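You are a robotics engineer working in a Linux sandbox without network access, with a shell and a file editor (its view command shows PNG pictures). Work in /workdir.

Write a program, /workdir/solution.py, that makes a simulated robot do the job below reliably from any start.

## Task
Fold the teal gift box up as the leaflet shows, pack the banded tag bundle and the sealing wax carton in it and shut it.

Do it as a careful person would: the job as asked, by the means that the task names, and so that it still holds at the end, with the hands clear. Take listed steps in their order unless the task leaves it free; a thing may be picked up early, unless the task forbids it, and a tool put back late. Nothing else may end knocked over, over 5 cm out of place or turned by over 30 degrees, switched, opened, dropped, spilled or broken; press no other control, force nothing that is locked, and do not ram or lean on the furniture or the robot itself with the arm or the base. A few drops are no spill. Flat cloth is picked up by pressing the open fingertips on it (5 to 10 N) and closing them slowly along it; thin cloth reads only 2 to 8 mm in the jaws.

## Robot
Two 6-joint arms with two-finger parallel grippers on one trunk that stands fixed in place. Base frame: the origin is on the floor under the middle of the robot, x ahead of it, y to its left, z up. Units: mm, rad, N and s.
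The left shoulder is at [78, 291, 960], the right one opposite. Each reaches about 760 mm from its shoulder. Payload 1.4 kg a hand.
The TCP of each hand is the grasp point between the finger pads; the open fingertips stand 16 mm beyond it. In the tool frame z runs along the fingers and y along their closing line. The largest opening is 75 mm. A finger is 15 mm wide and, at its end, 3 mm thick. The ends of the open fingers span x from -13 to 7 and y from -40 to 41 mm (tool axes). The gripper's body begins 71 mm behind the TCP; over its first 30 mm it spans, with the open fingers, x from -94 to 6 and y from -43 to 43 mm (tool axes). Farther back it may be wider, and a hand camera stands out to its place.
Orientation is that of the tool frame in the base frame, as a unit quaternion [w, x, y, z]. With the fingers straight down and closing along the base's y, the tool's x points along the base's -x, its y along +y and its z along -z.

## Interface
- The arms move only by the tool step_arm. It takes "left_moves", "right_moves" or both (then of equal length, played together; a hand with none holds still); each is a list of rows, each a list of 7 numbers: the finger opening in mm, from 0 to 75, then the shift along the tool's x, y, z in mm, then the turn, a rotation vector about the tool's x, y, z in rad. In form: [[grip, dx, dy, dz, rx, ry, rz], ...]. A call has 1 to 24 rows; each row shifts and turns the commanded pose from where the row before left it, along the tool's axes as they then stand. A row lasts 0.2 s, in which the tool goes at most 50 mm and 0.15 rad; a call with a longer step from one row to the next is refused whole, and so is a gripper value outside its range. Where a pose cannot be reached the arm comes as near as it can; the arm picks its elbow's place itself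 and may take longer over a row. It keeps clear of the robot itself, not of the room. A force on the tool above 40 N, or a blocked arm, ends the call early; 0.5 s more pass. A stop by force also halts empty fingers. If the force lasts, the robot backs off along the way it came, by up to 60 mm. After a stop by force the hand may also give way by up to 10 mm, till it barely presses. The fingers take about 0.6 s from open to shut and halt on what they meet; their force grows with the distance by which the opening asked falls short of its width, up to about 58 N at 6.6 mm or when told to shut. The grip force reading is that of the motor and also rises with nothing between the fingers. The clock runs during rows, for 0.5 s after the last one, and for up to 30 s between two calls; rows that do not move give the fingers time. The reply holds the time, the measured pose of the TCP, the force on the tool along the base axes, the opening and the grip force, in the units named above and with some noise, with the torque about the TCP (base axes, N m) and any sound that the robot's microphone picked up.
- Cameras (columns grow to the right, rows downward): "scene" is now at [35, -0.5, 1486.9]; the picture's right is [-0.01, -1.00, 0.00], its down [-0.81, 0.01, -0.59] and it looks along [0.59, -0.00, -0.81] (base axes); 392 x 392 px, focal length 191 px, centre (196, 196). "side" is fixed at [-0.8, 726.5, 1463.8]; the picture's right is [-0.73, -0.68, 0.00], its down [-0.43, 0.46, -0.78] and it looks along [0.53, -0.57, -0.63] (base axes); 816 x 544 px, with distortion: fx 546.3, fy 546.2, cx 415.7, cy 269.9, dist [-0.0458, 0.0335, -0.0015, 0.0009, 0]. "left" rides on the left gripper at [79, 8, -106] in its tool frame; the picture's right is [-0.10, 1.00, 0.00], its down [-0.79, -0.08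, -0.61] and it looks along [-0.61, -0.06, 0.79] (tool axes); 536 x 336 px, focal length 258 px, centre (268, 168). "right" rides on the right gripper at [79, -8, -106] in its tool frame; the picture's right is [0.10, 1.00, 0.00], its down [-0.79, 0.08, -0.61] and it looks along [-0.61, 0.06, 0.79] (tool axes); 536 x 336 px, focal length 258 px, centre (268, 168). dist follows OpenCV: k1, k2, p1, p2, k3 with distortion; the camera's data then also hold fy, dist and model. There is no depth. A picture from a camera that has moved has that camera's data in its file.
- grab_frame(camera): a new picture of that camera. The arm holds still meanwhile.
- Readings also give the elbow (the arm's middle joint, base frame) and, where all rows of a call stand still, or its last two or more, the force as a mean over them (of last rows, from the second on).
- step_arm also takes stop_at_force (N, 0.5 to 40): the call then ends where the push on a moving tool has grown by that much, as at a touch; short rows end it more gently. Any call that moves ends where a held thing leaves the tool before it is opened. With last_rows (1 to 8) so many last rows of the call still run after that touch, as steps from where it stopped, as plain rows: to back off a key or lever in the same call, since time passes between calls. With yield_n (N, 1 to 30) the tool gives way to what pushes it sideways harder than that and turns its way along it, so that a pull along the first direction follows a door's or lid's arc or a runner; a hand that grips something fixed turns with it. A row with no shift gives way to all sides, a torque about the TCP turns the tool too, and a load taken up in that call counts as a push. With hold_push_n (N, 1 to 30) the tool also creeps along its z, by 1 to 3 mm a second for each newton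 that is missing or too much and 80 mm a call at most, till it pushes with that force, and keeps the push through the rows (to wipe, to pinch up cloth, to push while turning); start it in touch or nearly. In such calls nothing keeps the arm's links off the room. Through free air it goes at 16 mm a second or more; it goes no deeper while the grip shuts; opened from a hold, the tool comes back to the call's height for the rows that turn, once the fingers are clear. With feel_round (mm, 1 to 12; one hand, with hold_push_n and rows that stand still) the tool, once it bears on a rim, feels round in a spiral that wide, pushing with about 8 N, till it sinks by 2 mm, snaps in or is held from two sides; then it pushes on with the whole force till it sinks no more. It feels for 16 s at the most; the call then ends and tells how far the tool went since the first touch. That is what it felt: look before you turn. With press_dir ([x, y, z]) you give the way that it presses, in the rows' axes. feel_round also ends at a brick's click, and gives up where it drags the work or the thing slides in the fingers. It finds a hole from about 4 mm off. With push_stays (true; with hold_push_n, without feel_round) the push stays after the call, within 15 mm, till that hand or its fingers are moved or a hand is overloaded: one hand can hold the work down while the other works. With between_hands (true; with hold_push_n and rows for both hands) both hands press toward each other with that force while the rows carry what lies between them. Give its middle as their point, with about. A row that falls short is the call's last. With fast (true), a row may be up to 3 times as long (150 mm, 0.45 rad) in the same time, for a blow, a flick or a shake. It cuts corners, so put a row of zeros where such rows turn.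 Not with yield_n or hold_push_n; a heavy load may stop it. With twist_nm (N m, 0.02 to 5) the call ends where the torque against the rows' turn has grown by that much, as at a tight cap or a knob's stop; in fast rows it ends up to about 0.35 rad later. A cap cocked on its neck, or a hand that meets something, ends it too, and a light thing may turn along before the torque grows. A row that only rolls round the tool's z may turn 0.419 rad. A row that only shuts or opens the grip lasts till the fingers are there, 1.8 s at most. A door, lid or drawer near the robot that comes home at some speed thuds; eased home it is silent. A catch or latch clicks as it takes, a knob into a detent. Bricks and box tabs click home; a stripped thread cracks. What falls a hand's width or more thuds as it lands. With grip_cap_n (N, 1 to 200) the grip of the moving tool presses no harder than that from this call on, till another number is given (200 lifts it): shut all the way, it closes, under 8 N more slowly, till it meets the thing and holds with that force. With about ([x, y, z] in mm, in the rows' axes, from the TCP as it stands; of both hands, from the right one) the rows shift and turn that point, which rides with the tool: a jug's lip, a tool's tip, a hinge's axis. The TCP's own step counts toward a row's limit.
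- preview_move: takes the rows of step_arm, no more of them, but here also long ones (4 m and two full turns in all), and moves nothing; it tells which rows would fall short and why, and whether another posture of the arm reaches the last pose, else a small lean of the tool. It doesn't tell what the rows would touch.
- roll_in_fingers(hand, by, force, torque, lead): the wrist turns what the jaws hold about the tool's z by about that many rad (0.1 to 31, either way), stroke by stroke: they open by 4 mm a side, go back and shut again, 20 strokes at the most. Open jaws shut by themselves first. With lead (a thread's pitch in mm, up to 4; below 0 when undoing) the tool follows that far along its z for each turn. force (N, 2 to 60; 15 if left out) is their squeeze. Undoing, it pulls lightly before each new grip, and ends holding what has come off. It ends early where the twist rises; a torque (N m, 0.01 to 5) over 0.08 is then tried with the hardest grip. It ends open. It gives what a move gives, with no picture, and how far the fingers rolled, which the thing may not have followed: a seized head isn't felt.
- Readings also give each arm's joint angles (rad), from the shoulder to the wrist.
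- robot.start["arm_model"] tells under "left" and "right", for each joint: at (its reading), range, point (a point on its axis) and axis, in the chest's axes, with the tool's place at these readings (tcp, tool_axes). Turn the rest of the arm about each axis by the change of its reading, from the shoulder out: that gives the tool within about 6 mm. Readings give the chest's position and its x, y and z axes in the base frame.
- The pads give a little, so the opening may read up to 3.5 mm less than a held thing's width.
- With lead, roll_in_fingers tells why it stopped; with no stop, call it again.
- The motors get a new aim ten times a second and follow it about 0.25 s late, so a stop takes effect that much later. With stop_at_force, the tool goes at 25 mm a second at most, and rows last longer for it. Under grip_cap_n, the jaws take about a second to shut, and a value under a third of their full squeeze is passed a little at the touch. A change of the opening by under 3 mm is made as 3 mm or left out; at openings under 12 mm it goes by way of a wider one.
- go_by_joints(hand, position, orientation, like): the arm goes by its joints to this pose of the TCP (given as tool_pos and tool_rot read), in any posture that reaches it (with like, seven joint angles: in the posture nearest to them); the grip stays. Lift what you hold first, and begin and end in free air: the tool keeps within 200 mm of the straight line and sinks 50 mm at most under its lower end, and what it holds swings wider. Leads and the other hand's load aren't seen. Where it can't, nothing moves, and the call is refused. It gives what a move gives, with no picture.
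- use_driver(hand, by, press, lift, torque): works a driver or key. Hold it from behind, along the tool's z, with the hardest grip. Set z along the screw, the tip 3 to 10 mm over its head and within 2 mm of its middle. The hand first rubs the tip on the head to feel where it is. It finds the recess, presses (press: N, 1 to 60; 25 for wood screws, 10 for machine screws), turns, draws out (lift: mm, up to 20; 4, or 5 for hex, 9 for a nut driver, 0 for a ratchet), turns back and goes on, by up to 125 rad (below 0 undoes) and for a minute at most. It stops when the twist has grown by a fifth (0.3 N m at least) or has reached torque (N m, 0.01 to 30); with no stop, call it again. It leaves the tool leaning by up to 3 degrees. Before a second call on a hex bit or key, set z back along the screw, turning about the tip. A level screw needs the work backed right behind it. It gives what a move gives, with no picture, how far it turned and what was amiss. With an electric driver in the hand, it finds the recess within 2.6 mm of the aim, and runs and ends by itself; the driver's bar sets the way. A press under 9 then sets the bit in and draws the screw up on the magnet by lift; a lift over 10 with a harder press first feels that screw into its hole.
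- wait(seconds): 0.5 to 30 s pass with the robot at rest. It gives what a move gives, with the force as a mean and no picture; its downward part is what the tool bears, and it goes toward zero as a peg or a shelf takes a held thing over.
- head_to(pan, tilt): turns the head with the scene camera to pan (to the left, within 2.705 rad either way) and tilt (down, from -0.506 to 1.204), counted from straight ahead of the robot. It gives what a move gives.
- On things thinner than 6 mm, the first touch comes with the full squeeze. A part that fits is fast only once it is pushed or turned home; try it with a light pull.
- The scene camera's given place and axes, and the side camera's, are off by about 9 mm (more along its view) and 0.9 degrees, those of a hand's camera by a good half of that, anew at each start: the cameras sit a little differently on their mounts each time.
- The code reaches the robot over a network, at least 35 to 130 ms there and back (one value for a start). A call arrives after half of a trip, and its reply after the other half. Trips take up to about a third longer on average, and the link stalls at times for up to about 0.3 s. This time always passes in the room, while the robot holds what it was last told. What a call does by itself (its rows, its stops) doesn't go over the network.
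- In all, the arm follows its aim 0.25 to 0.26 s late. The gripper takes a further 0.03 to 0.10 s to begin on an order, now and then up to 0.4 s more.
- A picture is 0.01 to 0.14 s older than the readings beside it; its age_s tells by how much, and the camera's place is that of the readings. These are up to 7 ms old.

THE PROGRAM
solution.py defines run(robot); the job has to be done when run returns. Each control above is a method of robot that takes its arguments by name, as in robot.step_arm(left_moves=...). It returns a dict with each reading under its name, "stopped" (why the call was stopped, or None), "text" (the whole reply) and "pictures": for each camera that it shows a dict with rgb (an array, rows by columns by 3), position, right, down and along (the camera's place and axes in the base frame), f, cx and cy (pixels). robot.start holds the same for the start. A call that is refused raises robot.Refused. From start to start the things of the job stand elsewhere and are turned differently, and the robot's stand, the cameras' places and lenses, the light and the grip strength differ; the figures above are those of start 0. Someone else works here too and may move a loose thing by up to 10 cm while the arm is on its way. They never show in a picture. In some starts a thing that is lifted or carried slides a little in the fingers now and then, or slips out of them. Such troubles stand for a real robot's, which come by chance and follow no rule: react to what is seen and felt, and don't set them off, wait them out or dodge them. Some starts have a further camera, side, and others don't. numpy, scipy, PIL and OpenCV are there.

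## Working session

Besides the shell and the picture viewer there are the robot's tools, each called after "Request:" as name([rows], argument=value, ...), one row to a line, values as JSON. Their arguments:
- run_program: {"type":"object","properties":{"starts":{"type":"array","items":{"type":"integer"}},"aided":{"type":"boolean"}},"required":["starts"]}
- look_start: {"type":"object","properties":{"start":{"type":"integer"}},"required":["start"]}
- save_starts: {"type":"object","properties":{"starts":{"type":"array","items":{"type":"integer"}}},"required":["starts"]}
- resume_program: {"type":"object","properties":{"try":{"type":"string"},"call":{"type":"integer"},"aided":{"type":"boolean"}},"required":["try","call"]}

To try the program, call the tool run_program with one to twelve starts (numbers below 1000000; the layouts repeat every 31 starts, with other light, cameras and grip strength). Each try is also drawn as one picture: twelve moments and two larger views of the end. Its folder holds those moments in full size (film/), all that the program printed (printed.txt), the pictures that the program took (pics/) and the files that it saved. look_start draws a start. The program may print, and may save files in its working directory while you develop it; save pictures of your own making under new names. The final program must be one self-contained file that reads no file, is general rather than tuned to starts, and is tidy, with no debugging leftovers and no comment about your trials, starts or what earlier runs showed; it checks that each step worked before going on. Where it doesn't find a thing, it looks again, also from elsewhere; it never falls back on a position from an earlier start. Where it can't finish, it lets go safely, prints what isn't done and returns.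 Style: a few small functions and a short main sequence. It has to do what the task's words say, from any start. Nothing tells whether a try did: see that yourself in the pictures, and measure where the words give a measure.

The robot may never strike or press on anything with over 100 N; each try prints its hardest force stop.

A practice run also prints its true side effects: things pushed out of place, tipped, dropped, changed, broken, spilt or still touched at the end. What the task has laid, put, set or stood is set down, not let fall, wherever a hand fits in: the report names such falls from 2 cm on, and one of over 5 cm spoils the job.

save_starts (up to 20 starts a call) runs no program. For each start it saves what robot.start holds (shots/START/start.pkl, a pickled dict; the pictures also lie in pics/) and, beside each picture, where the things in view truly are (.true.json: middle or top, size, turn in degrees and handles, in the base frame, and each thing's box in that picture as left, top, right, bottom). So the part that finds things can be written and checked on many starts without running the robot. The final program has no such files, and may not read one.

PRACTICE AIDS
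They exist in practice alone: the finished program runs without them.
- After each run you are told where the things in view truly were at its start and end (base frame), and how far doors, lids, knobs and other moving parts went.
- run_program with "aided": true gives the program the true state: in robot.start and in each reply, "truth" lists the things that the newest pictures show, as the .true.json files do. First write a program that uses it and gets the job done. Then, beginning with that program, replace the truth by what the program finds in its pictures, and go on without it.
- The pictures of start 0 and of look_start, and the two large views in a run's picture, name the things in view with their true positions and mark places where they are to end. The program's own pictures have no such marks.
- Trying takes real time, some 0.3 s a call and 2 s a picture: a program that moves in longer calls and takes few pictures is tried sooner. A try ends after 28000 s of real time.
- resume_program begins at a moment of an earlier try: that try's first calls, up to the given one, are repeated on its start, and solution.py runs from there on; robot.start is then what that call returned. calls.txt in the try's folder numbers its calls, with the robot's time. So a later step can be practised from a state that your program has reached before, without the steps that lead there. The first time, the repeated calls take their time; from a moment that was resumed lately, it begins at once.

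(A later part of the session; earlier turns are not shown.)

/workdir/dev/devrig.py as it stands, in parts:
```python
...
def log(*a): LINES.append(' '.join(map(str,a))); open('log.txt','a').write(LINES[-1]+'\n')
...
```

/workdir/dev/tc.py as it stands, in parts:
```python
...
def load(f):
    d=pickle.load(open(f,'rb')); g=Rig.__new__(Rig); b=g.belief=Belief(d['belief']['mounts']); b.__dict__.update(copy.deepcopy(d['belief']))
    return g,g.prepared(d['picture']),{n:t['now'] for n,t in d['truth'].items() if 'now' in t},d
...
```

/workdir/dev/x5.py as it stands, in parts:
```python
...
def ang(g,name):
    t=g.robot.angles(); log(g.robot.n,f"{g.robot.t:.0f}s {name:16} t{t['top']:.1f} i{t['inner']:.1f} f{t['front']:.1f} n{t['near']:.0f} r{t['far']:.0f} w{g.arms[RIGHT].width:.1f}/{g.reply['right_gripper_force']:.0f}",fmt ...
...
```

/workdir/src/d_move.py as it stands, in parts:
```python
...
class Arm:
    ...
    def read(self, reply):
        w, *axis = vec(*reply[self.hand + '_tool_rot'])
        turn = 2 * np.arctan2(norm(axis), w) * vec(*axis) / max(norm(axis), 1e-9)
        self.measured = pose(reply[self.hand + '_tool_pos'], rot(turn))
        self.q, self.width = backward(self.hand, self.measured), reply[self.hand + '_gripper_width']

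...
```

```bash
cd /workdir
cat > dev/rollseq.py <<'E'
import sys,re,glob,pickle
for d in sorted(glob.glob(f'runs/{sys.argv[1]}_start*'),key=lambda d:int(d.split('start')[1])):
    L=open(d+'/log.txt').read().split('\n'); ang={r[0]:r[4] for r in pickle.load(open(d+'/log.pkl','rb'))}; on=False; out=[]
    for l in L:
        if l.startswith('=='):
            if on and out: print(d.split('start')[1]+':',*out)
            on=l.startswith('== roll_over'); out=[]
        if not on: continue
        if '> roll_move' in l: out.append(''.join(l.split()[3:6])+' '+l.split()[-1][4:])
        if '> pinch_move' in l: out.append('FAR' if 'si1' in l else 'NEAR'); s='near' if 'si1' in l else 'far'
        if l.startswith('   !'): out.append('CLICK' if 'click' in l else '!')
        m=re.match(r'(\d+) \d+s\s+r (\S+) e\[\S+ (\S+) (\S+)\] g(\d+)',l)
        if m and m.group(2) in ('above+near',*'012345'):
            a=ang[max(x for x in ang if x<=int(m.group(1)))]; k=m.group(2)
            out.append(f"({a['top']:.0f},{a['inner']:.0f} s{a[s]:.0f})" if k[0]=='a' else f"[y{m.group(3)} z{m.group(4)} e{a[s+' front ear']:.0f}]" if k=='0' else f"f{a['front']:.0f}e{a[s+' front ear']:.0f}" if k in'123' else f"{a['top']:.0f},{a['inner']:.0f}w{m.group(5)}")
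E
python3 dev/rollseq.py 061
```

```text
6: al-12pi20fl1 -0.01 NEAR (36,34 s80) [y5 z7 e95] f86e89 f84e88 f90e94 73,92w16 74,96w13
6: al0pi10fl1 -0.04 FAR (42,52 s76) [y2 z6 e89] f88e102 f85e98 f91e108 21,80w24 4,106w18 NEAR
6: al12pi-20fl0 -0.07 NEAR (22,62 s80) [y3 z6 e93] f87e89 f88e89 f90e92 26,108w24 57,122w9
6: al0pi-40fl0 0.00 FAR (21,68 s75) [y3 z7 e103] f90e103 f90e104 f91e106
6: al12pi-20fl0 -0.07 NEAR (15,62 s80) [y5 z11 e92] f82e88 f79e87 ! f88e89 46,115w17 61,119w9 FAR
6: al0pi0fl1 -0.02 FAR (20,68 s76) [y3 z4 e104] f90e102 f89e100 f92e106 5,88w19
6: al0pi0fl0 0.01 NEAR (22,68 s80) [y3 z8 e93] f81e87 f82e88 ! f89e97 31,110w22 60,119w9
7: al0pi0fl0 0.06 NEAR (52,36 s80) [y7 z14 e104] f85e92 f81e88 f86e89 85,80w18 70,110w9 ! NEAR
7: al0pi0fl1 -0.01 FAR (49,60 s81) [y2 z10 e95] f75e86 f75e87 f87e89 67,102w16 CLICK 80,101w10
8: al0pi-10fl0 -0.01 NEAR (1,65 s81) [y3 z9 e90] f89e89 f87e89 f91e93 12,116w25 49,125w10 NEAR
8: al0pi-40fl0 0.03 FAR (19,75 s81) [y7 z14 e93] f74e88 f74e87 f83e89 38,128w17 58,121w9 NEAR
8: al-12pi-10fl0 0.03 NEAR (28,75 s81) [y5 z11 e80] f73e86 f73e86 f87e89 42,115w19 59,120w9
8: al0pi0fl1 -0.00 FAR (22,75 s81) [y4 z12 e80] f75e80 f76e80 ! f86e80 44,115w18 60,120w9 FAR
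8: al-12pi-20fl0 0.00 NEAR (24,75 s81) [y8 z22 e95]
8: al0pi-40fl0 0.02 FAR (24,70 s81) [y4 z14 e94] f75e86 f76e87 f85e89 46,120w16 59,120w9 !
8: al0pi-10fl0 -0.01 NEAR (16,75 s81) [y6 z12 e92] f75e86 f74e87 f84e89 41,126w16 59,121w9
8: al0pi-30fl0 0.02 FAR (24,75 s81) [y2 z19 e95] f75e86 f75e87 f86e89 43,116w18 59,121w9 NEAR
10: al0pi-10fl0 0.05 NEAR (16,50 s81) [y4 z12 e92] f83e88 f77e87 ! f90e91 34,113w22 58,122w9
10: al0pi-30fl0 -0.00 FAR (28,68 s80) [y7 z16 e101] f73e86 f73e87 f91e110 35,111w21 58,121w8
10: al-12pi-20fl0 0.05 NEAR (30,70 s81) [y7 z21 e94]
10: al0pi-30fl0 -0.01 FAR (28,68 s80) [y6 z17 e101] f73e86 f73e86 f88e89 40,113w19 59,121w9
10: al-12pi-20fl0 0.05 NEAR (31,70 s81) [y6 z11 e94] f76e87 f76e87 f85e89 48,116w16 58,121w9
10: al0pi-30fl0 -0.01 FAR (31,71 s80) [y8 z14 e100] f72e86 f71e86 f90e108 42,112w19 59,121w9 NEAR
10: al12pi0fl0 -0.01 NEAR (32,71 s81) [y3 z9 e94] f74e86 f73e86 f82e89 49,120w15 59,120w9 FAR
12: al0pi-40fl0 0.01 FAR (40,37 s80) [y5 z17 e101] f82e88 f82e88 f90e93 79,89w17 71,109w9
12: al-12pi-20fl0 -0.04 NEAR (43,58 s81) [y6 z18 e95] f72e86 f71e86 f85e89 67,103w16 76,105w10 CLICK
17: al0pi-30fl0 0.03 FAR (38,46 s79) [y3 z8 e101] f90e98 f82e88 ! f87e89 58,110w15 72,108w9
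17: al-12pi-20fl0 0.01 NEAR (34,62 s82) [y5 z9 e99] f75e86 f75e87 f83e89 57,114w15 70,110w9
17: al0pi-30fl0 0.05 FAR (36,64 s81) [y2 z7 e97] f78e87 f80e88 f85e89 58,112w15 70,110w9 NEAR
17: al-12pi-20fl0 0.02 NEAR (25,65 s82) [y3 z14 e93] f76e86 ! f75e87 f85e89 54,118w15 64,115w9 ! !
17: al0pi-30fl0 0.02 FAR (28,63 s80) [y4 z10 e99] f80e89 f79e87 f86e89 51,114w16 62,118w9
17: al-12pi-20fl0 0.01 NEAR (31,68 s82) [y6 z16 e94] f74e86 ! f73e86 f86e89 52,119w15 61,118w9
17: al0pi-30fl0 0.02 FAR (30,69 s81) [y5 z18 e94] f78e89 f71e86 f76e90 5,118w44
17: al-12pi-20fl0 0.04 NEAR (19,69 s82) [y7 z17 e92] f76e86 f76e86 f83e89 49,121w15 60,120w9
21: al0pi-10fl0 0.03 NEAR (22,40 s81) [y6 z10 e96] f85e88 f84e88 f89e92 39,110w21 60,120w8
21: al0pi-30fl0 0.06 FAR (30,66 s81) [y1 z14 e94] f82e88 f83e88 f87e89 52,117w16 59,120w9
21: al0pi-10fl0 0.08 NEAR (25,72 s78) [y3 z3 e103] f83e89 f83e88 ! f84e88 50,116w18 59,120w9
21: al0pi-30fl0 0.06 FAR (25,70 s80) [y2 z7 e100] f82e88 f83e88 f87e89 49,121w15 60,120w9
21: al-12pi-20fl0 -0.01 NEAR (14,76 s79) [y5 z3 e94] f79e87 f78e86 ! f85e88 49,122w17 59,120w9
21: al0pi-30fl0 0.06 FAR (22,76 s80) [y3 z3 e101] f80e89 f79e87 f86e89 46,125w15 60,120w9 NEAR
21: al0pi-10fl0 0.08 NEAR (24,76 s80) [y2 z4 e98] f76e86 f77e87 f84e89 46,125w15 59,120w9
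30: al0pi-40fl0 0.03 FAR (2,74 s79) [y4 z13 e92] f84e88 f83e88 f91e98 -1,109w17
30: al0pi-20fl0 0.02 NEAR (2,78 s80) [y8 z20 e90]
30: al0pi-40fl0 0.03 FAR (2,78 s78) [y7 z19 e94] f82e88 f81e87 f91e101 2,102w13
30: al0pi-20fl0 -0.00 NEAR (2,80 s80) [y6 z17 e90] f80e87 f75e86 ! f88e89 27,128w18 57,122w9
30: al0pi-40fl0 0.03 FAR (27,74 s81) [y4 z13 e94] f76e86 f76e87 f86e89 44,119w16 58,121w9
30: al-12pi-20fl0 -0.00 NEAR (29,74 s80) [y7 z18 e93] f71e85 f72e88 ! f81e89 43,125w16 59,121w9
30: al0pi-40fl0 0.04 FAR (30,74 s81) [y6 z16 e94] f71e86 f71e86 f83e89 45,123w16 59,120w9
30: al-12pi-20fl0 -0.03 NEAR (31,74 s80) [y10 z21 e93] NEAR
30: al0pi-30fl0 0.05 FAR (28,70 s81) [y6 z14 e94] f73e86 f73e86 f83e89 45,122w15 59,121w9 NEAR
```

```bash
cd /workdir; python3 - <<'E'
import re,glob,pickle
for d in sorted(glob.glob('runs/061_start*')+glob.glob('runs/059_start*'),key=lambda d:(d[5:8],int(d.split('start')[1]))):
    L=open(d+'/log.txt').read().split('\n'); ang={r[0]:r[4] for r in pickle.load(open(d+'/log.pkl','rb'))}; on=False; out=[]; res=[]
    for l in L:
        if l.startswith('=='):
            if on and out: res.append(' '.join(out))
            on=l.startswith('== raise_front'); out=[]
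        if not on: continue
        if '> raise_move' in l: out=[''.join(l.split()[3:6])+' '+l.split()[-1][4:]]
        if '> press_move' in l: out.append(l.split()[3])
        m=re.match(r'(\d+) \d+s\s+r (\S+) e\[\S+ (\S+) (\S+)\]',l)
        if m:
            n=int(m.group(1)); a=ang[max(x for x in ang if x<=n)]
            if m.group(2).endswith('swing'): a0=ang[max(x for x in ang if x<=n-3)]; out.append(f"f{a0['front']:.0f}->{a['front']:.0f} b{a['back']:.0f} y{m.group(3)} z{m.group(4)}")
    if res: print(d[5:], ' | '.join(res))
E
grep -n "near=" runs/061_start6/log.txt | cut -c1-130 | head -30
```

```text
059_start0 al-12pi0fl0 0.11 sp2 f19->91 b0 y2 z4
059_start2 al12pi0fl0 0.10 sp2 f21->51 b0 y-13 z-9
059_start3 al0pi0fl0 0.12 sp2 f18->91 b0 y3 z8
059_start4 al0pi10fl0 0.07 sp2 f17->91 b0 y5 z9
059_start5 al12pi0fl0 0.07 sp2 f20->91 b0 y5 z10
059_start9 al-12pi0fl0 0.08 sp2 f22->90 b0 y5 z8
059_start13 al12pi0fl0 0.08 sp2 f19->91 b0 y2 z9
059_start14 al12pi0fl0 0.11 sp2 f19->87 b0 y3 z3
059_start16 al0pi0fl0 0.11 sp2 f20->92 b0 y5 z12
059_start20 al0pi0fl0 0.12 sp2 f20->85 b0 y-1 z5
059_start25 al12pi0fl0 0.07 sp1 f18->91 b0 y4 z8
061_start6 al-12pi0fl0 0.10 sp2 f20->46 b0 y-14 z-12 | al-12pi0fl0 0.10 sp2 f24->92 b0 y0 z3
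061_start7 al-12pi0fl0 0.11 sp2 f18->38 b5 y-6 z-3 | al-12pi0fl0 0.11 sp2 f18->34 b7 y-3 z-2 | al0pi10fl0 0.11 sp2 f18->51 b0 y-12 z-8 | al0pi10fl0 0.10 sp2 f27->90 b0 y3 z8
061_start8 al12pi0fl0 0.11 sp2 f16->93 b0 y14 z28
061_start10 al30pi0fl0 0.08 sp2 f18->76 b0 y-4 z1
061_start12 al0pi0fl0 0.12 sp2 f19->86 b0 y1 z2
061_start17 al0pi0fl0 0.12 sp2 f18->91 b0 y3 z8 | al30pi0fl0 0.09 sp2 f34->93 b0 y5 z8
061_start21 al0pi0fl0 0.12 sp2 f19->51 b0 y-11 z-10 | al0pi0fl0 0.12 sp2 f24->90 b0 y3 z6 | al30pi0fl0 0.11 sp2 f29->88 b0 y0 z4
061_start30 al0pi0fl0 0.12 sp2 f20->88 b0 y3 z7
83:104 195s   l fold+free e[1 -1 -1] g75/0   near=24
88:108 205s   l fold+free e[1 -1 -1] g75/0   near=38
93:111 212s   l fold+more+free e[-1 2 -74] g34/2   near=74 box[431 235 30]
94:113 213s look l 32/93 BAD d[0 0 0] E[-22 -13 -3] W near:82/39 top:6/1 | near=39 box[440 242 32]
100:120 222s   l fold+more+free e[-0 2 -69] g54/0   near=41 box[444 245 32]
101:122 223s look l 89/94 d[-6 1 -0] E[-10 3 1] W top:6/1 | near=39
105:129 238s   l fold+more+free e[1 -2 2] g75/0   near=59 box[453 252 33]
109:133 250s   l fold+more+free e[1 -0 1] g75/0   near=76
117:136 272s   l grip e[1 2 -2] g2/34   near=82
119:140 278s look l 105/114 d[1 1 -0] E[-7 4 1] W top:6/0 inner:32/37 | near=76 box[419 171 -3]
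125:146 297s   l grip e[2 -1 -1] g2/33   near=83
127:150 302s look l 87/94 d[3 1 -0] E[-9 3 1] W top:6/0 inner:32/37 | near=76 box[359 174 -21]
155:198 394s   r above+down+push+squeeze e[1 -3 -3] g33/1   near=80 nfe=140
156:201 398s look r 102/110 d[5 -2 -2] E[-11 4 1] W top:6/0 inner:31/37 | near=76 nfe=76
170:225 448s look l 116/122 d[1 -1 -0] E[-8 3 0] W top:7/0 inner:31/37 | near=72 nbe=88
272:340 673s   l grip e[5 -1 3] g2/48   near=89 nbe=86 nfe=86 box[383 127 -29]
276:344 678s   r 0 e[8 5 7] g75/0  h[2 -1 0] near=92 front=90 nfe=90 ffe=95 box[390 130 -26]
277:346 680s   r 1 e[8 9 4] g57/0  h[3 -0 -0] near=90 front=86 inner=44 ffe=89
282:355 693s look r 20/73 BAD d[0 0 0] E[-5 24 2] W nbe:87/70 front:90/83 top:86/43 inner:94/84 | near=88 nbe=70 front=83 nfe=89 t
285:360 704s look s 284/300 d[6 14 -2]  W near:90/77 nbe:87/70 | near=77 lid=-0 box[383 115 -32]
299:375 737s   r 3 e[-0 27 26] g41/0  h[0 -2 -0] near=81 front=91 nfe=108 top=36
300:376 740s   r 4 e[0 40 54] g24/27  h[-0 -2 -0] near=83 nfe=106 top=21 inner=80
301:378 742s   r 5 e[-0 40 57] g18/54  h[-1 -0 -1] near=85 nfe=100 top=4 inner=106
302:379 747s   r out e[2 -1 2] g75/0   near=77 front=45 nfe=76 top=17 inner=56
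309:387 768s   l grip e[-0 1 -1] g2/33   near=83 nfe=80
311:391 774s look l 98/115 d[2 1 -0] E[-7 4 0] W nbe:82/70 | near=77 nfe=76 box[415 155 20]
317:399 789s   l grip e[2 -1 1] g2/49   near=90 nfe=86
321:403 795s   r 0 e[2 3 6] g75/0  h[2 -3 1] near=92 front=90 far=78 nfe=90 top=19 inner=59 ffe=93 box[419 158 21]
328:414 810s look r 110/121 d[-3 2 -0] E[-7 -0 -0] W near:90/77 nbe:82/70 nfe:90/77 top:41/20 inner:45/67 ffe:90/83 | near=77 fron
338:424 837s   r above+near e[-0 -0 -1] g75/0   near=75 front=59 nfe=79
```

```bash
cd /workdir; python3 dev/foldseq.py 061 | cut -c1-420; echo; python3 dev/foldseq.py 059 | cut -c1-300; diff <(sed -n '/^def lift_aims/,/^def overfold/p' old/src_059/g_fold.py) <(sed -n '/^def lift_aims/,/^def overfold/p' src/g_fold.py); sed -n '/^def fold_move/,/^# ---/p' old/src_059/g_fold.py
```

```text
1: /near L14(l15) L22(l15) > L26(l15) L29(l15) > L31(p-10l8) L31(l15) ! L31(l15) ! L29(l15) L31(l15) L31(l15) L31(l15) L31(l15) L31(p-10l15) L31(p-10l15)
6: /far L21 L35 ! L42 > O68 O80 /near > L24 L38 ! O39 ! O39 O59 O76 /far >
7: /far L13 L22 L27 > L31 L52 O72 O80 /near > L20 L28 L35 L58 O76 O80 /far O82 > /flap L28 L48 O58 /far_wing L5 L23 L33 L50 O82 O94 v /near_wing L28 L47 O84 O97 /far_wing /flap O59 /far_wing /near_wing /far_wing
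8: /far L10 L24 L30 L38 O56 > > > O76 O81 /near > L24 L36 L53 O75 O81 /far >
10: /far L11 L26 L30 L38 O62 O77 O81 /near > L17 L29 ! L29 L38 O61 O75 O80 /far >
11: /near L14(l15) L22(l15) L26(l15) L29(l15) L29(l15) L29(p10l15) > L29(l15) L29(l15) L29(l15) L29(l15) > L29(l15) L29(l15) L29(l15) > L29(l15)
12: /far ! L12 L26 L34 L60 O77 O81 /near > L24 L36 L61 O77 O82 /far > /flap L29 L35 L50 O62 /far_wing L8 L34 L39 O69 O94(p10) v /near_wing > L7(l8) L29(l8) L30(l8) L32(l8) L34(l8) L36(l8) L58(l8) O92 /far_wing /flap O67 /far_wing /near_wing /far_wing
17: /near > > L19(l8) L30(l8) ! L30(l15) > L31(l8) L33(l8) L36(l8) > L55(l8) O76 /far L20 L33 L54 O77 O82 /near O81 >
21: /far L7 L24 L32 > L51 O75 O80 /near > L22 ! L35 L57(l8) O75 O81 /far >
23: /near > L26(l8) L35(l8) L50(l15) > > O76(p-20) > O82 /far L21 L35 L59 O76 O81 /near
27: /near > L13(l15) L20(l15) L24(l15) L26(l15) L28(l15) L29(p10l15) L29(p10l15) L30(p10l15) L30(p10l15) > L31(l15) > L32(l15) L45(p10l15) > ! O45 O66
30: /far L18 L28 ! L38 O57 O73 O80 /near > L24 L36 L60 O76 O81 /far >

0: /near > > L14(l15) L23(l15) L28(l15) L46(l15) O74(p-10) > O80 /far > L0 L10 L24 L34 > L62 O78 O82 /near >
2: /far > L23 L42 O70 O80 /near > L23 L40 O70 O79 /far >
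3: /far L12 L27 L37 L62 O77 O81 /near > L21 L39 O66 O78 ! O78 /far >
4: /far L16 L32 L62 O76 O82 /near > L19(l8) L32(l8) L57(l8) O77 O82 /far >
5: /near > L20 L37 L62 O77 O82 /far L18 L31 L56 > O67 O79 /near >
9: /near L24 L45 O75 O81 /far L21 L42 O72 O80 /near >
13: /far L19 L36 L62 O77 O81 /near > L20(l8) L33(l8) L57(l8) O77 O82 /far >
14: /near > L9(l15) L19(l15) L25(l15) L29(l15) L33(l15) L46(p10l15) > O71 O80(p10) /far > L16 L34 > L58 O77 O82 /near > O82 >
16: /near > L18(l8) L31(l8) ! L36(l8) L56(l8) O77 O82 /far > L24 L42 ! O42 ! O42 O72 > O81 /near >
20: /far L17 L30 L57 O75 O80 /near > L25 L48 O72 O80 /far >
23: /near > > L0(p20l15) L0(p30l15) L0(p30l15) > O0(p20) /far >
25: /near > > L14(l15) > L24(p10l15) > L31(l15) L51(l15) > > O76(p10) O82(p20) /far > L8 L23 L34 > L60 O76 O81 /near >
4c4
<     inset = min((67 if angle < 12 else 69) - edge, most)
---
>     inset, dip = (min(67 - edge, most), dip) if angle < 12 else (min(69 - edge, 30), min(angle / 4 - 3, 3))
11c11
<                 grip=still(pinned(dip + 1.2 * (angle > 12), 25), 6),
---
>                 grip=still(pinned(dip, 25), 6),
def fold_move(rig, name, snap=False):
    origin, heading, length, goal, _ = FOLDS[name]
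    lifting = not snap and (bent(rig, name) < 38 or name == 'inner')

    def build(along, pitch, flip, less, dip=DIP):
        at, angle = across(origin, heading, along, pitch, flip), bent(rig, name)
        if lifting:
            return lift_aims(at, angle, length, goal, 44 - less, dip, 3 if name == 'inner' and angle < 20 else 30)
        return snap_aims(at, angle, length, 44 - less) if snap else overfold_aims(at, angle, length, goal)
    slides = (0, -15, 15) if 'wing' in name else (0, -25, 25) if name in PAIR else (0, -35, 35)
    touches = [other for other in PANELS if name in lineage(other)] + lineage(name)[1:2 + (name == 'inner')]
    return Move(rig, LEFT, build, touches, along=(slides, .0004), pitch=(range(-20, 21, 10), .003) if bent(rig, name) < 12 else PITCHES,
                flip=FLIPS, less=((0, 8, 15) if lifting or snap else (0,), .006 if snap else .002))


def level(move, dip):
    """Tips the hand till the outer finger rests on the table too."""
    for _ in range(4):
        if dip != DIP:
            move.aims = move.build(**move.option, dip=dip)
            move.do('level')
        if move.rig.outer_share(move.hand, move.aims['level'][0]) > .1:
            return
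        dip -= 1.2


def fold(rig, name, wishes=list):
    """Folds a panel again and again till it stays far enough up."""
    goal, enough = FOLDS[name][3:]
    misses = 0
    for cycle in range(12):
        before = bent(rig, name)
        if before > enough - 1.5 * misses * (before > enough - 8):
            return
        move = fold_move(rig, name)
        make_room(rig, [move], wishes, .02 if cycle else .05)
        move.begin()
        done = move.do('above', 'land', grip_cap_n=200)
        if done and 'grip' in move.aims:
            if before < 28:
                level(move, DIP - misses % 3)
            squeeze = min(15 + 1.5 * misses, 19) if before < 28 or name == 'inner' else 26
            move.do('grip', grip_cap_n=squeeze - 2)
            done = move.do('fold', 'free', grip_cap_n=squeeze)
            expect_bent(rig, name, min(1.2 * before + 18, SET * goal), 15)
        elif done:
            done = move.do('fold', 'more', 'free', grip_cap_n=45)
            expect_bent(rig, name, max(before, SET * goal), 12)
        if not done:
            rig.go({move.hand: [aim.eased() for aim in move.aims['free'][-2:]]}, grip_cap_n=200)
        sight(rig, move.hand, 7, 2.5)
        misses += bent(rig, name) < before + 4
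    if bent(rig, name) < enough - 8:
        raise Trouble(f'the {name} crease does not stay folded')


def fold_top(rig, wishes=list):
    """Of two creases so close together, the first to give would take all of a slow fold.
    So the outer one is broken with the strip between them pinned down, and the other by a brisk fold."""
    fold(rig, 'inner', wishes)
    move = fold_move(rig, 'inner', True)
    make_room(rig, [move], wishes, .02)
    move.begin()
    if move.do('above', 'land', grip_cap_n=200):
        move.do('fold', 'more', grip_cap_n=SNAP_CAP)
    move.let_go()
    expect_bent(rig, 'top', 68, 15)
    sight(rig, move.hand, 7, 2.5)
    fold(rig, 'top', wishes)


# ---------------------------------------------------------------- the ears
```

```bash
cd /workdir; python3 dev/topseq.py 061 | cut -c1-520; python3 dev/topseq.py 059 | cut -c1-200
```

```text
1: / [0,-0 g55/8] L1,16 L2,31
6: / [0,-0 g52/15] L1,16 L1,31 [6,52 g56/3] L1,38 / [9,77 g30/1] ! L22,40 [32,55 g36/0] L34,40 [40,47 g36/0] L35,40 [41,47 g36/0] L42,40 / [42,40 g2/33] [f37 29,18] H35,33 f16 / [f43 24,15] H33,30 f20
7: / [0,0 g52/13] L1,14 L1,24 L0,30 [0,36 g57/6] L0,31 / [13,72 g34/1] L41,37 [53,42 g38/7] L49,37 / [49,37 g2/35] [f40 29,14] H37,27 f18
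8: / [0,-0 g53/15] L1,17 L2,30 L1,30 / [0,37 g50/11] [-0,37 g42/18] [-0,36 g42/17] ! L1,57 [7,86 g36/4] L3,70 [4,82 g37/0] L2,72 [5,86 g35/1] L2,74 [5,85 g35/0] L3,74 / [f38 1,44] H1,66 f16
10: / [0,-0 g54/15] L2,14 L2,28 L1,28 [1,32 g55/9] L1,28 / [11,59 g42/2] [11,80 g25/1] L15,48 [21,68 g36/0] L16,51 [22,68 g36/2] L17,52 [23,69 g36/3] L17,53 [22,67 g37/0] L17,53 [22,67 g36/0] L17,54 [23,68 g35/2] L17,54 [25,69 g36/7] L18,54 [21,66 g37/0] L18,55 [22,67 g37/0] L18,55 [21,66 g37/0] L18,55 / [f40 14,29] H15,47 f18
11: / [0,0 g52/9] L1,16 L1,28 [0,31 g55/9] L0,28 [0,31 g59/10] L0,29 L1,29
12: / [0,0 g52/8] L1,15 L1,30 [6,49 g57/4] L1,37 / [11,79 g30/1] L23,42 [33,59 g36/3] L33,42 [42,51 g37/3] L42,43 / [42,43 g2/35] [f43 23,16] H32,30 f19
17: / [0,-0 g53/9] L1,16 L1,31 [0,38 g55/6] L1,32 / [9,62 g39/1] [9,76 g27/0] L17,47 [23,65 g36/0] L29,47 [33,55 g36/0] L37,47 / [f39 24,19] H28,35 f18
21: / [0,0 g50/15] L-0,17 L1,28 [0,32 g55/9] L1,29 L1,30 / [11,65 g40/2] [8,85 g26/4] L14,54 [18,70 g37/0] L14,54 [19,73 g36/3] L22,54 [25,63 g35/0] L29,54 / [f42 19,21] H23,40 f19
23: / [0,-0 g54/13] L3,14 L3,29 [2,34 g58/8] L2,30
27: / [0,0 g51/12] L0,16 L1,28 [0,31 g54/6] L0,28 [0,31 g55/7] L0,28 [0,31 g55/9] L0,29
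30: / [0,-0 g53/14] L1,15 L1,29 [0,34 g59/8] L0,30 L0,30 / ! [5,44 g39/1] [2,62 g26/0] L1,56 [8,85 g38/9] L2,62 [2,62 g2/33] [7,88 g38/11] L1,72 [5,88 g38/7] L2,72 [6,88 g38/8] L2,72 [5,88 g35/2] L2,72 [5,89 g37/9] L2,73 / [f44 1,37] H1,62 f20
0: / [0,0 g54/15] L0,4 [0,7 g51/13] L-0,22 / O2,88 / [1,88 g2/30] [f42 -1,42] H-1,67 f19
2: / [0,0 g49/14] L-1,5 [-1,5 g48/10] L-0,11 [-2,9 g46/12] L-2,12 [-1,12 g2/32] [-4,9 g45/14] L-1,13 [-3,12 g46/14] L-0,19 / L1,43 ! O1,76 / [1,75 g2/32] [f39 0,44] H0,58 f17 / [f44 -1,38] H-1,58 f21
3: / [-0,0 g48/16] L-1,8 [-1,8 g46/11] L-0,17 [-0,17 g47/16] L-0,23 [-0,23 g2/28] / ! O1,68 / [1,68 g2/30] [f40 1,41] H1,64 f18
4: / [0,0 g51/15] L-0,16 [-0,17 g47/15] L0,28 ! / O1,88 / [1,88 g2/34] [f45 -1,38] H-1,68 f17
5: / [0,0 g50/10] L-0,12 [-0,12 g49/15] ! L-0,20 L0,26 / ! O1,66 O5,88 / [f43 3,36] H3,63 f20
9: / [0,0 g53/11] L1,15 [-0,16 g48/12] L0,26 / O1,58 O1,87 / [1,87 g2/33] [f43 -1,40] H-1,66 f20 / [f46 -1,37] H-1,63 f22
13: / [0,0 g51/13] L-1,5 [-1,5 g2/31] [-0,5 g49/13] L-1,12 [-1,12 g47/10] L-0,20 L0,24 / O1,59 O5,88 / [f43 2,37] H2,64 f19
14: / [0,0 g52/15] L-1,8 [-0,9 g52/13] L-0,21 / ! O1,72 O5,88 / [5,88 g2/34] [f36 4,44] H3,68 f16 / [f43 2,38] H3,64 f19
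16: / [-0,0 g50/9] L-1,10 [-1,11 g48/9] L0,20 L0,22 [0,22 g2/33] / [0,45 g50/9] L1,51 O1,84 / [1,83 g2/34] [f40 -0,43] H-0,66 f18 / [f44 -2,39] H-1,64 f20
20: / [0,0 g2/33] [-0,0 g46/9] L-0,17 [-4,8 g44/14] L-1,13 [-4,7 g44/14] L-2,13 [-4,8 g44/14] L-1,18 / [1,22 g52/10] L0,37 ! O1,48 O1,62 O5,88 / [5,88 g2/33] [f43 2,36] H2,62 f20
23:
25: / [-0,0 g49/14] L-2,6 [-1,6 g47/15] L-0,20 L1,33 / O4,88 / [f40 1,41] H2,66 f18
```

```bash
cd /workdir; wc -l src/*.py; cat src/h_front.py
```

```text
   198 src/a_geo.py
    89 src/b_box.py
   336 src/c_see.py
   287 src/d_move.py
    99 src/e_find.py
   285 src/f_plan.py
   226 src/g_fold.py
   190 src/h_front.py
   194 src/i_pack.py
   164 src/j_shut.py
    84 src/k_main.py
  2152 total


# ---------------------------------------------------------------- the front wall

FRONT = ('front', 'top', 'inner')
LOCKED = {'near': 90, 'far': 90, 'near front ear': 90, 'far front ear': 90, 'front': 90, 'top': 86, 'inner': 94}

# Strokes of two open, leaning fingers, 0.6 s a line: the lower fingertip's place (inward from the front crease, and up),
# the hand's tilt, its opening, and its push inward and down.
RAISE = [(-80, 8.5, 54, 75, 0, 0), (-52, 8, 54, 75, .5, 0), (-37, 13, 54, 75, 2, -2), (-24, 21, 52, 75, 3, -2.5), (-11, 26, 50, 75, 4, -2),
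         (1, 28, 48, 75, 5, -1)]
# The roll, in legs. The wall is let out a little while the hand bears down, so that the ears sink and don't slip away.
ROLL = [[(-17, 21.5, 46, 75, .5, 0), (-5.5, 24.5, 50, 73, 5.1, -3.7), (4, 25, 49, 75, 6.3, -4)],
        [(4, 28, 50, 67, 5, -1.7), (-1.5, 27, 42, 57, 2.7, 1.9)],
        [(-12.5, 25, 35, 52, .3, 4.7), (-17, 22.5, 33, 48.5, 2.7, 6.2)],
        [(-15.5, 23.5, 30, 45.5, 4.8, 6.1), (-9.5, 22.5, 13, 41.5, 5.1, 3.9)],
        [(-3, 25.5, 1, 33, 5.8, 3.5), (2, 21, 4.5, 27, 4.7, 2.7), (-1.4, 12, 10, 0, 3.6, 3.9)],
        [(-1.4, 19, 10, 0, 2.2, 5.5), (-1.4, 24, 1, 0, 1.7, 7.5), (-1.4, 17, -12, 0, .2, 7.5)]]
STANDING = {'front': 90, 'top': 45, 'inner': 45}


def hoist_move(rig):
    """The jaws take the standing inner wall and hoist the front wall a little by it, while the base is held down."""
    def build(less, **option):
        at, rest = across((0, 0), 90, **option), bent(rig, 'top')

        def on_wall(front, width, force=0, radius=14, grip=None):
            lean = max(90 - rest - front, less - 10)
            half = (90 - lean - front) / 2
            _, v, z = apply(panel_frames({'front': front, 'top': half, 'inner': half})['inner'], (0, -144.3 - radius, 0))
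            return at(v, z, lean, width, push=(force * sin(front), force * cos(front)), pace=14, grip=grip)
        start, swing = rig.belief.angles()['front'], [on_wall(front, 3, 4.3, grip=0) for front in (18, 55 - .7 * less)]
        return dict(above=[on_wall(start, 40, radius=70)], down=[on_wall(start, 40).but(pace=30)], grip=still(on_wall(start, 3, grip=0), 5),
                    swing=swing + still(swing[-1], 10), free=[on_wall(20, 3, grip=0), *still(on_wall(20, 56), 2), on_wall(20, 56, radius=70).but(pace=30)])
    folds = {stage: {'front': front, 'top': 25, 'inner': 25} for stage, front in (('swing', 46), ('free', 20))}
    return Move(rig, RIGHT, build, FRONT, folds, press_move(rig, LEFT, [(0, -30), (0, -10), (0, 10)], 17),
                along=((0, -25, 25), .0005), pitch=(range(-40, 41, 10), .002), flip=FLIPS, less=((0, 10, 18), .002))


def way_out(at):
    """Aims that draw the lower finger out from under a front wall as it springs back."""
    return [at(-14, 24, 48, 75, -1, pace=20), at(-45, 26, 48, 75, -1), at(-76, 34, 52, 75, -1), at(-86, 64, 52, 75, -1)]


def raise_move(rig):
    """The lower of two leaning fingers pushes the front wall up against the ears, while the base is held down."""
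    def build(**option):
        at = across((0, -86.6), 90, **option)
        swing = stroke(at, *RAISE)
        return dict(above=way_out(at)[-1:], near=[at(-90, 40, 54, 75, -1), at(*RAISE[0][:4], -1, pace=15)],
                    swing=swing + still(swing[-1], 2), stay=still(swing[-1], 10), out=way_out(at))
    return Move(rig, RIGHT, build, FRONT, dict.fromkeys(('swing', 'stay'), STANDING), press_move(rig, LEFT, [(0, 15), (0, 35), (0, 55)], 17),
                along=((0, -12, 12, -30, 30), .001), pitch=(range(-40, 41, 10), .002), flip=FLIPS)


def upright_move(rig, side):
    return pinch_move(rig, LEFT, 20, ((0, 20, 40), 0), (0,), [side])


def roll_move(rig, side):
    """The lower of two leaning fingers stands the front wall up, and the upper one turns the inner wall down over the ears,
    while a side wall is held upright."""
    def build(**option):
        at, ready = across((0, -86.6), 90, **option), (-38, 23.5, 47, 75, 0, 0)
        legs = {k: stroke(at, before[-1], *leg) for k, (before, leg) in enumerate(zip([[ready], *ROLL], ROLL))}
        return {'above': way_out(at)[-1:], 'near': [at(-78, 26, 50, 75, -1), at(*ready[:4], -1, pace=20)], **legs, 'out': way_out(at),
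                'free': [*still(at(3, 19, 0, 44), 2), at(3, 76, 0, 44)]}
    folds = {**dict.fromkeys(('above', 'near', 'out'), {**STANDING, 'front': 45}), 0: {**LOCKED, **STANDING},
             **dict.fromkeys((1, 2, 3, 4, 5, 'free'), LOCKED)}
    return Move(rig, RIGHT, build, ('base', *FRONT), folds, upright_move(rig, side),
                along=((0, -12, 12), .001), pitch=(range(-40, 41, 10), .002), flip=FLIPS)


def roll_moves(rig):
    return [roll_move(rig, side) for side in SIDES]


def click_move(rig, along=0):
    def build(flip, pitch, lean):
        aim = Aim((along, -83.3, 54 + 7.5 * abs(sin(pitch))), hand_axes(180 * flip, lean, 0, pitch), 36, push=(0, 0, -24), pace=8)
        return dict(above=[aim.eased(0, 0, 28)], press=landing(aim) + still(aim, 4),
                    harder=still(aim.but(push=(0, 0, -31)), 4), free=[aim.eased(), aim.eased(0, 0, 28)])
    return Move(rig, LEFT, build, CREASES, flip=FLIPS, pitch=PITCHES, lean=(range(-20, 21, 10), .004))


def hoist_front(rig):
    """Creases the front wall so far that a finger gets under it."""
    move = hoist_move(rig)
    make_room(rig, [move], lambda: [raise_move(rig), *roll_moves(rig)], .02)
    move.begin()
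    move.do('above', 'down', grip_cap_n=200)
    move.do('grip', grip_cap_n=25)
    move.do('swing', brace=.7)
    move.let_go()
    move.holder.let_go()
    rig.belief.expect('front', 22, 8)
    expect_bent(rig, 'top', bent(rig, 'top') - 4, 8)
    sight(rig, RIGHT, 5, 2.5)


def see_front_open(rig, move, sides):
    """Takes both hands off a front wall that springs back."""
    move.do('out', grip_cap_n=200) or move.do('out')
    move.holder.let_go()
    expect_all(rig, {'near front ear': 80, 'far front ear': 80, **sides}, 5)
    rig.belief.expect('front', 47, 8)
    expect_bent(rig, 'top', 88, 9)
    sight(rig, RIGHT, 6, 3)


def raise_front(rig):
    """Stands the front wall up, so that its crease keeps it half up."""
    move = raise_move(rig)
    make_room(rig, [move], lambda: roll_moves(rig), .02)
    move.begin()
    if move.do('above', 'near', 'swing', brace=.7, grip_cap_n=200):
        lag = np.clip(-rig.off_aim(RIGHT, move.aims['swing'][-1])[1], -5, 12)
        move.aims['stay'] = [aim.shifted(0, lag, 0) for aim in move.aims['stay']]
        move.do('stay', brace=.7)
    see_front_open(rig, move, {'near': 75, 'far': 75})


def set_upright(rig, side):
    """A side wall stays nearer to upright after a pinch, as its crease has some friction."""
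    move = upright_move(rig, side)
    move.begin()
    move.take_hold() and move.let_go()
    rig.belief.expect(SIDES[side], 81, 3)


def roll_over(rig, side):
    """Turns the inner wall down, steering the soft arm by where its lower fingertip has got to; tells whether the wall stays."""
    move, trim = roll_move(rig, side), np.zeros(3)
    move.begin()
    move.do('above', 'near', grip_cap_n=32)
    for leg in range(len(ROLL)):
        end = move.aims[leg][-1]
        move.aims[leg] = [aim.shifted(*trim) for aim in move.aims[leg]]
        move.do(leg, brace=.7, grip_cap_n=32 if leg < len(ROLL) - 1 else 200)
        width = rig.arms[RIGHT].width
        off = rig.off_aim(RIGHT, end.but(point=(0, np.copysign(width / 2, end.point[1]), TIP))) * (0, 1, 1)
        trim -= .62 * np.clip(off, -15, 15)
        if end.place[2] + off[2] > 47 or leg == 4 and width > 31:
            break
    if not 6 < width < 14:
        move.aims['out'].insert(0, move.aims[leg][-1].eased().but(grip=min(width + 20, 75)))
        see_front_open(rig, move, {SIDES[side]: 82, SIDES[-side]: 77})
        return False
    move.let_go()
    move.holder.let_go()
    expect_all(rig, LOCKED, 4)
    sight(rig, RIGHT, 6, 3)
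    if rig.belief.angles()['front'] > 78 and bent(rig, 'top') > 155:
        return True
    expect_all(rig, dict.fromkeys(('near', 'far', 'near front ear', 'far front ear'), 81), 3)
    return False


def click_home(rig):
    """Presses on the top of the front wall till both tabs have clicked into the base."""
    for attempt, along in enumerate((0, -45, 45)):
        if rig.heard.count('click') < 2:
            move = click_move(rig, along)
            move.begin()
            move.do('above', 'press', *['harder'] * (attempt > 0), 'free') or move.let_go()
            sight(rig, move.hand)
    return 'click' in rig.heard


def lock_front(rig):
    """Each stroke tips the side walls that are not held outward, so they are held in turn."""
    rig.heard, held = '', 0
    for attempt in range(12):
        if rig.belief.angles()['front'] < 17 - attempt:
            hoist_front(rig)
        elif rig.belief.angles()['front'] < 37:
            raise_front(rig)
            held = 0
        else:
            make_room(rig, roll_moves(rig), enough=.04 - .01 * attempt)
            if not held:
                held = min(SIDES, key=lambda side: roll_move(rig, side).fitness(rig.belief.place[None])[0])
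                set_upright(rig, held)
            held = -held
            if roll_over(rig, held) and click_home(rig):
                expect_all(rig, LOCKED, 1)
                rig.belief.fixed = tuple(LOCKED)
                rig.belief.loosen(('near back ear', 'far back ear'), 9)
                return
    raise Trouble('the inner wall does not lock')
```

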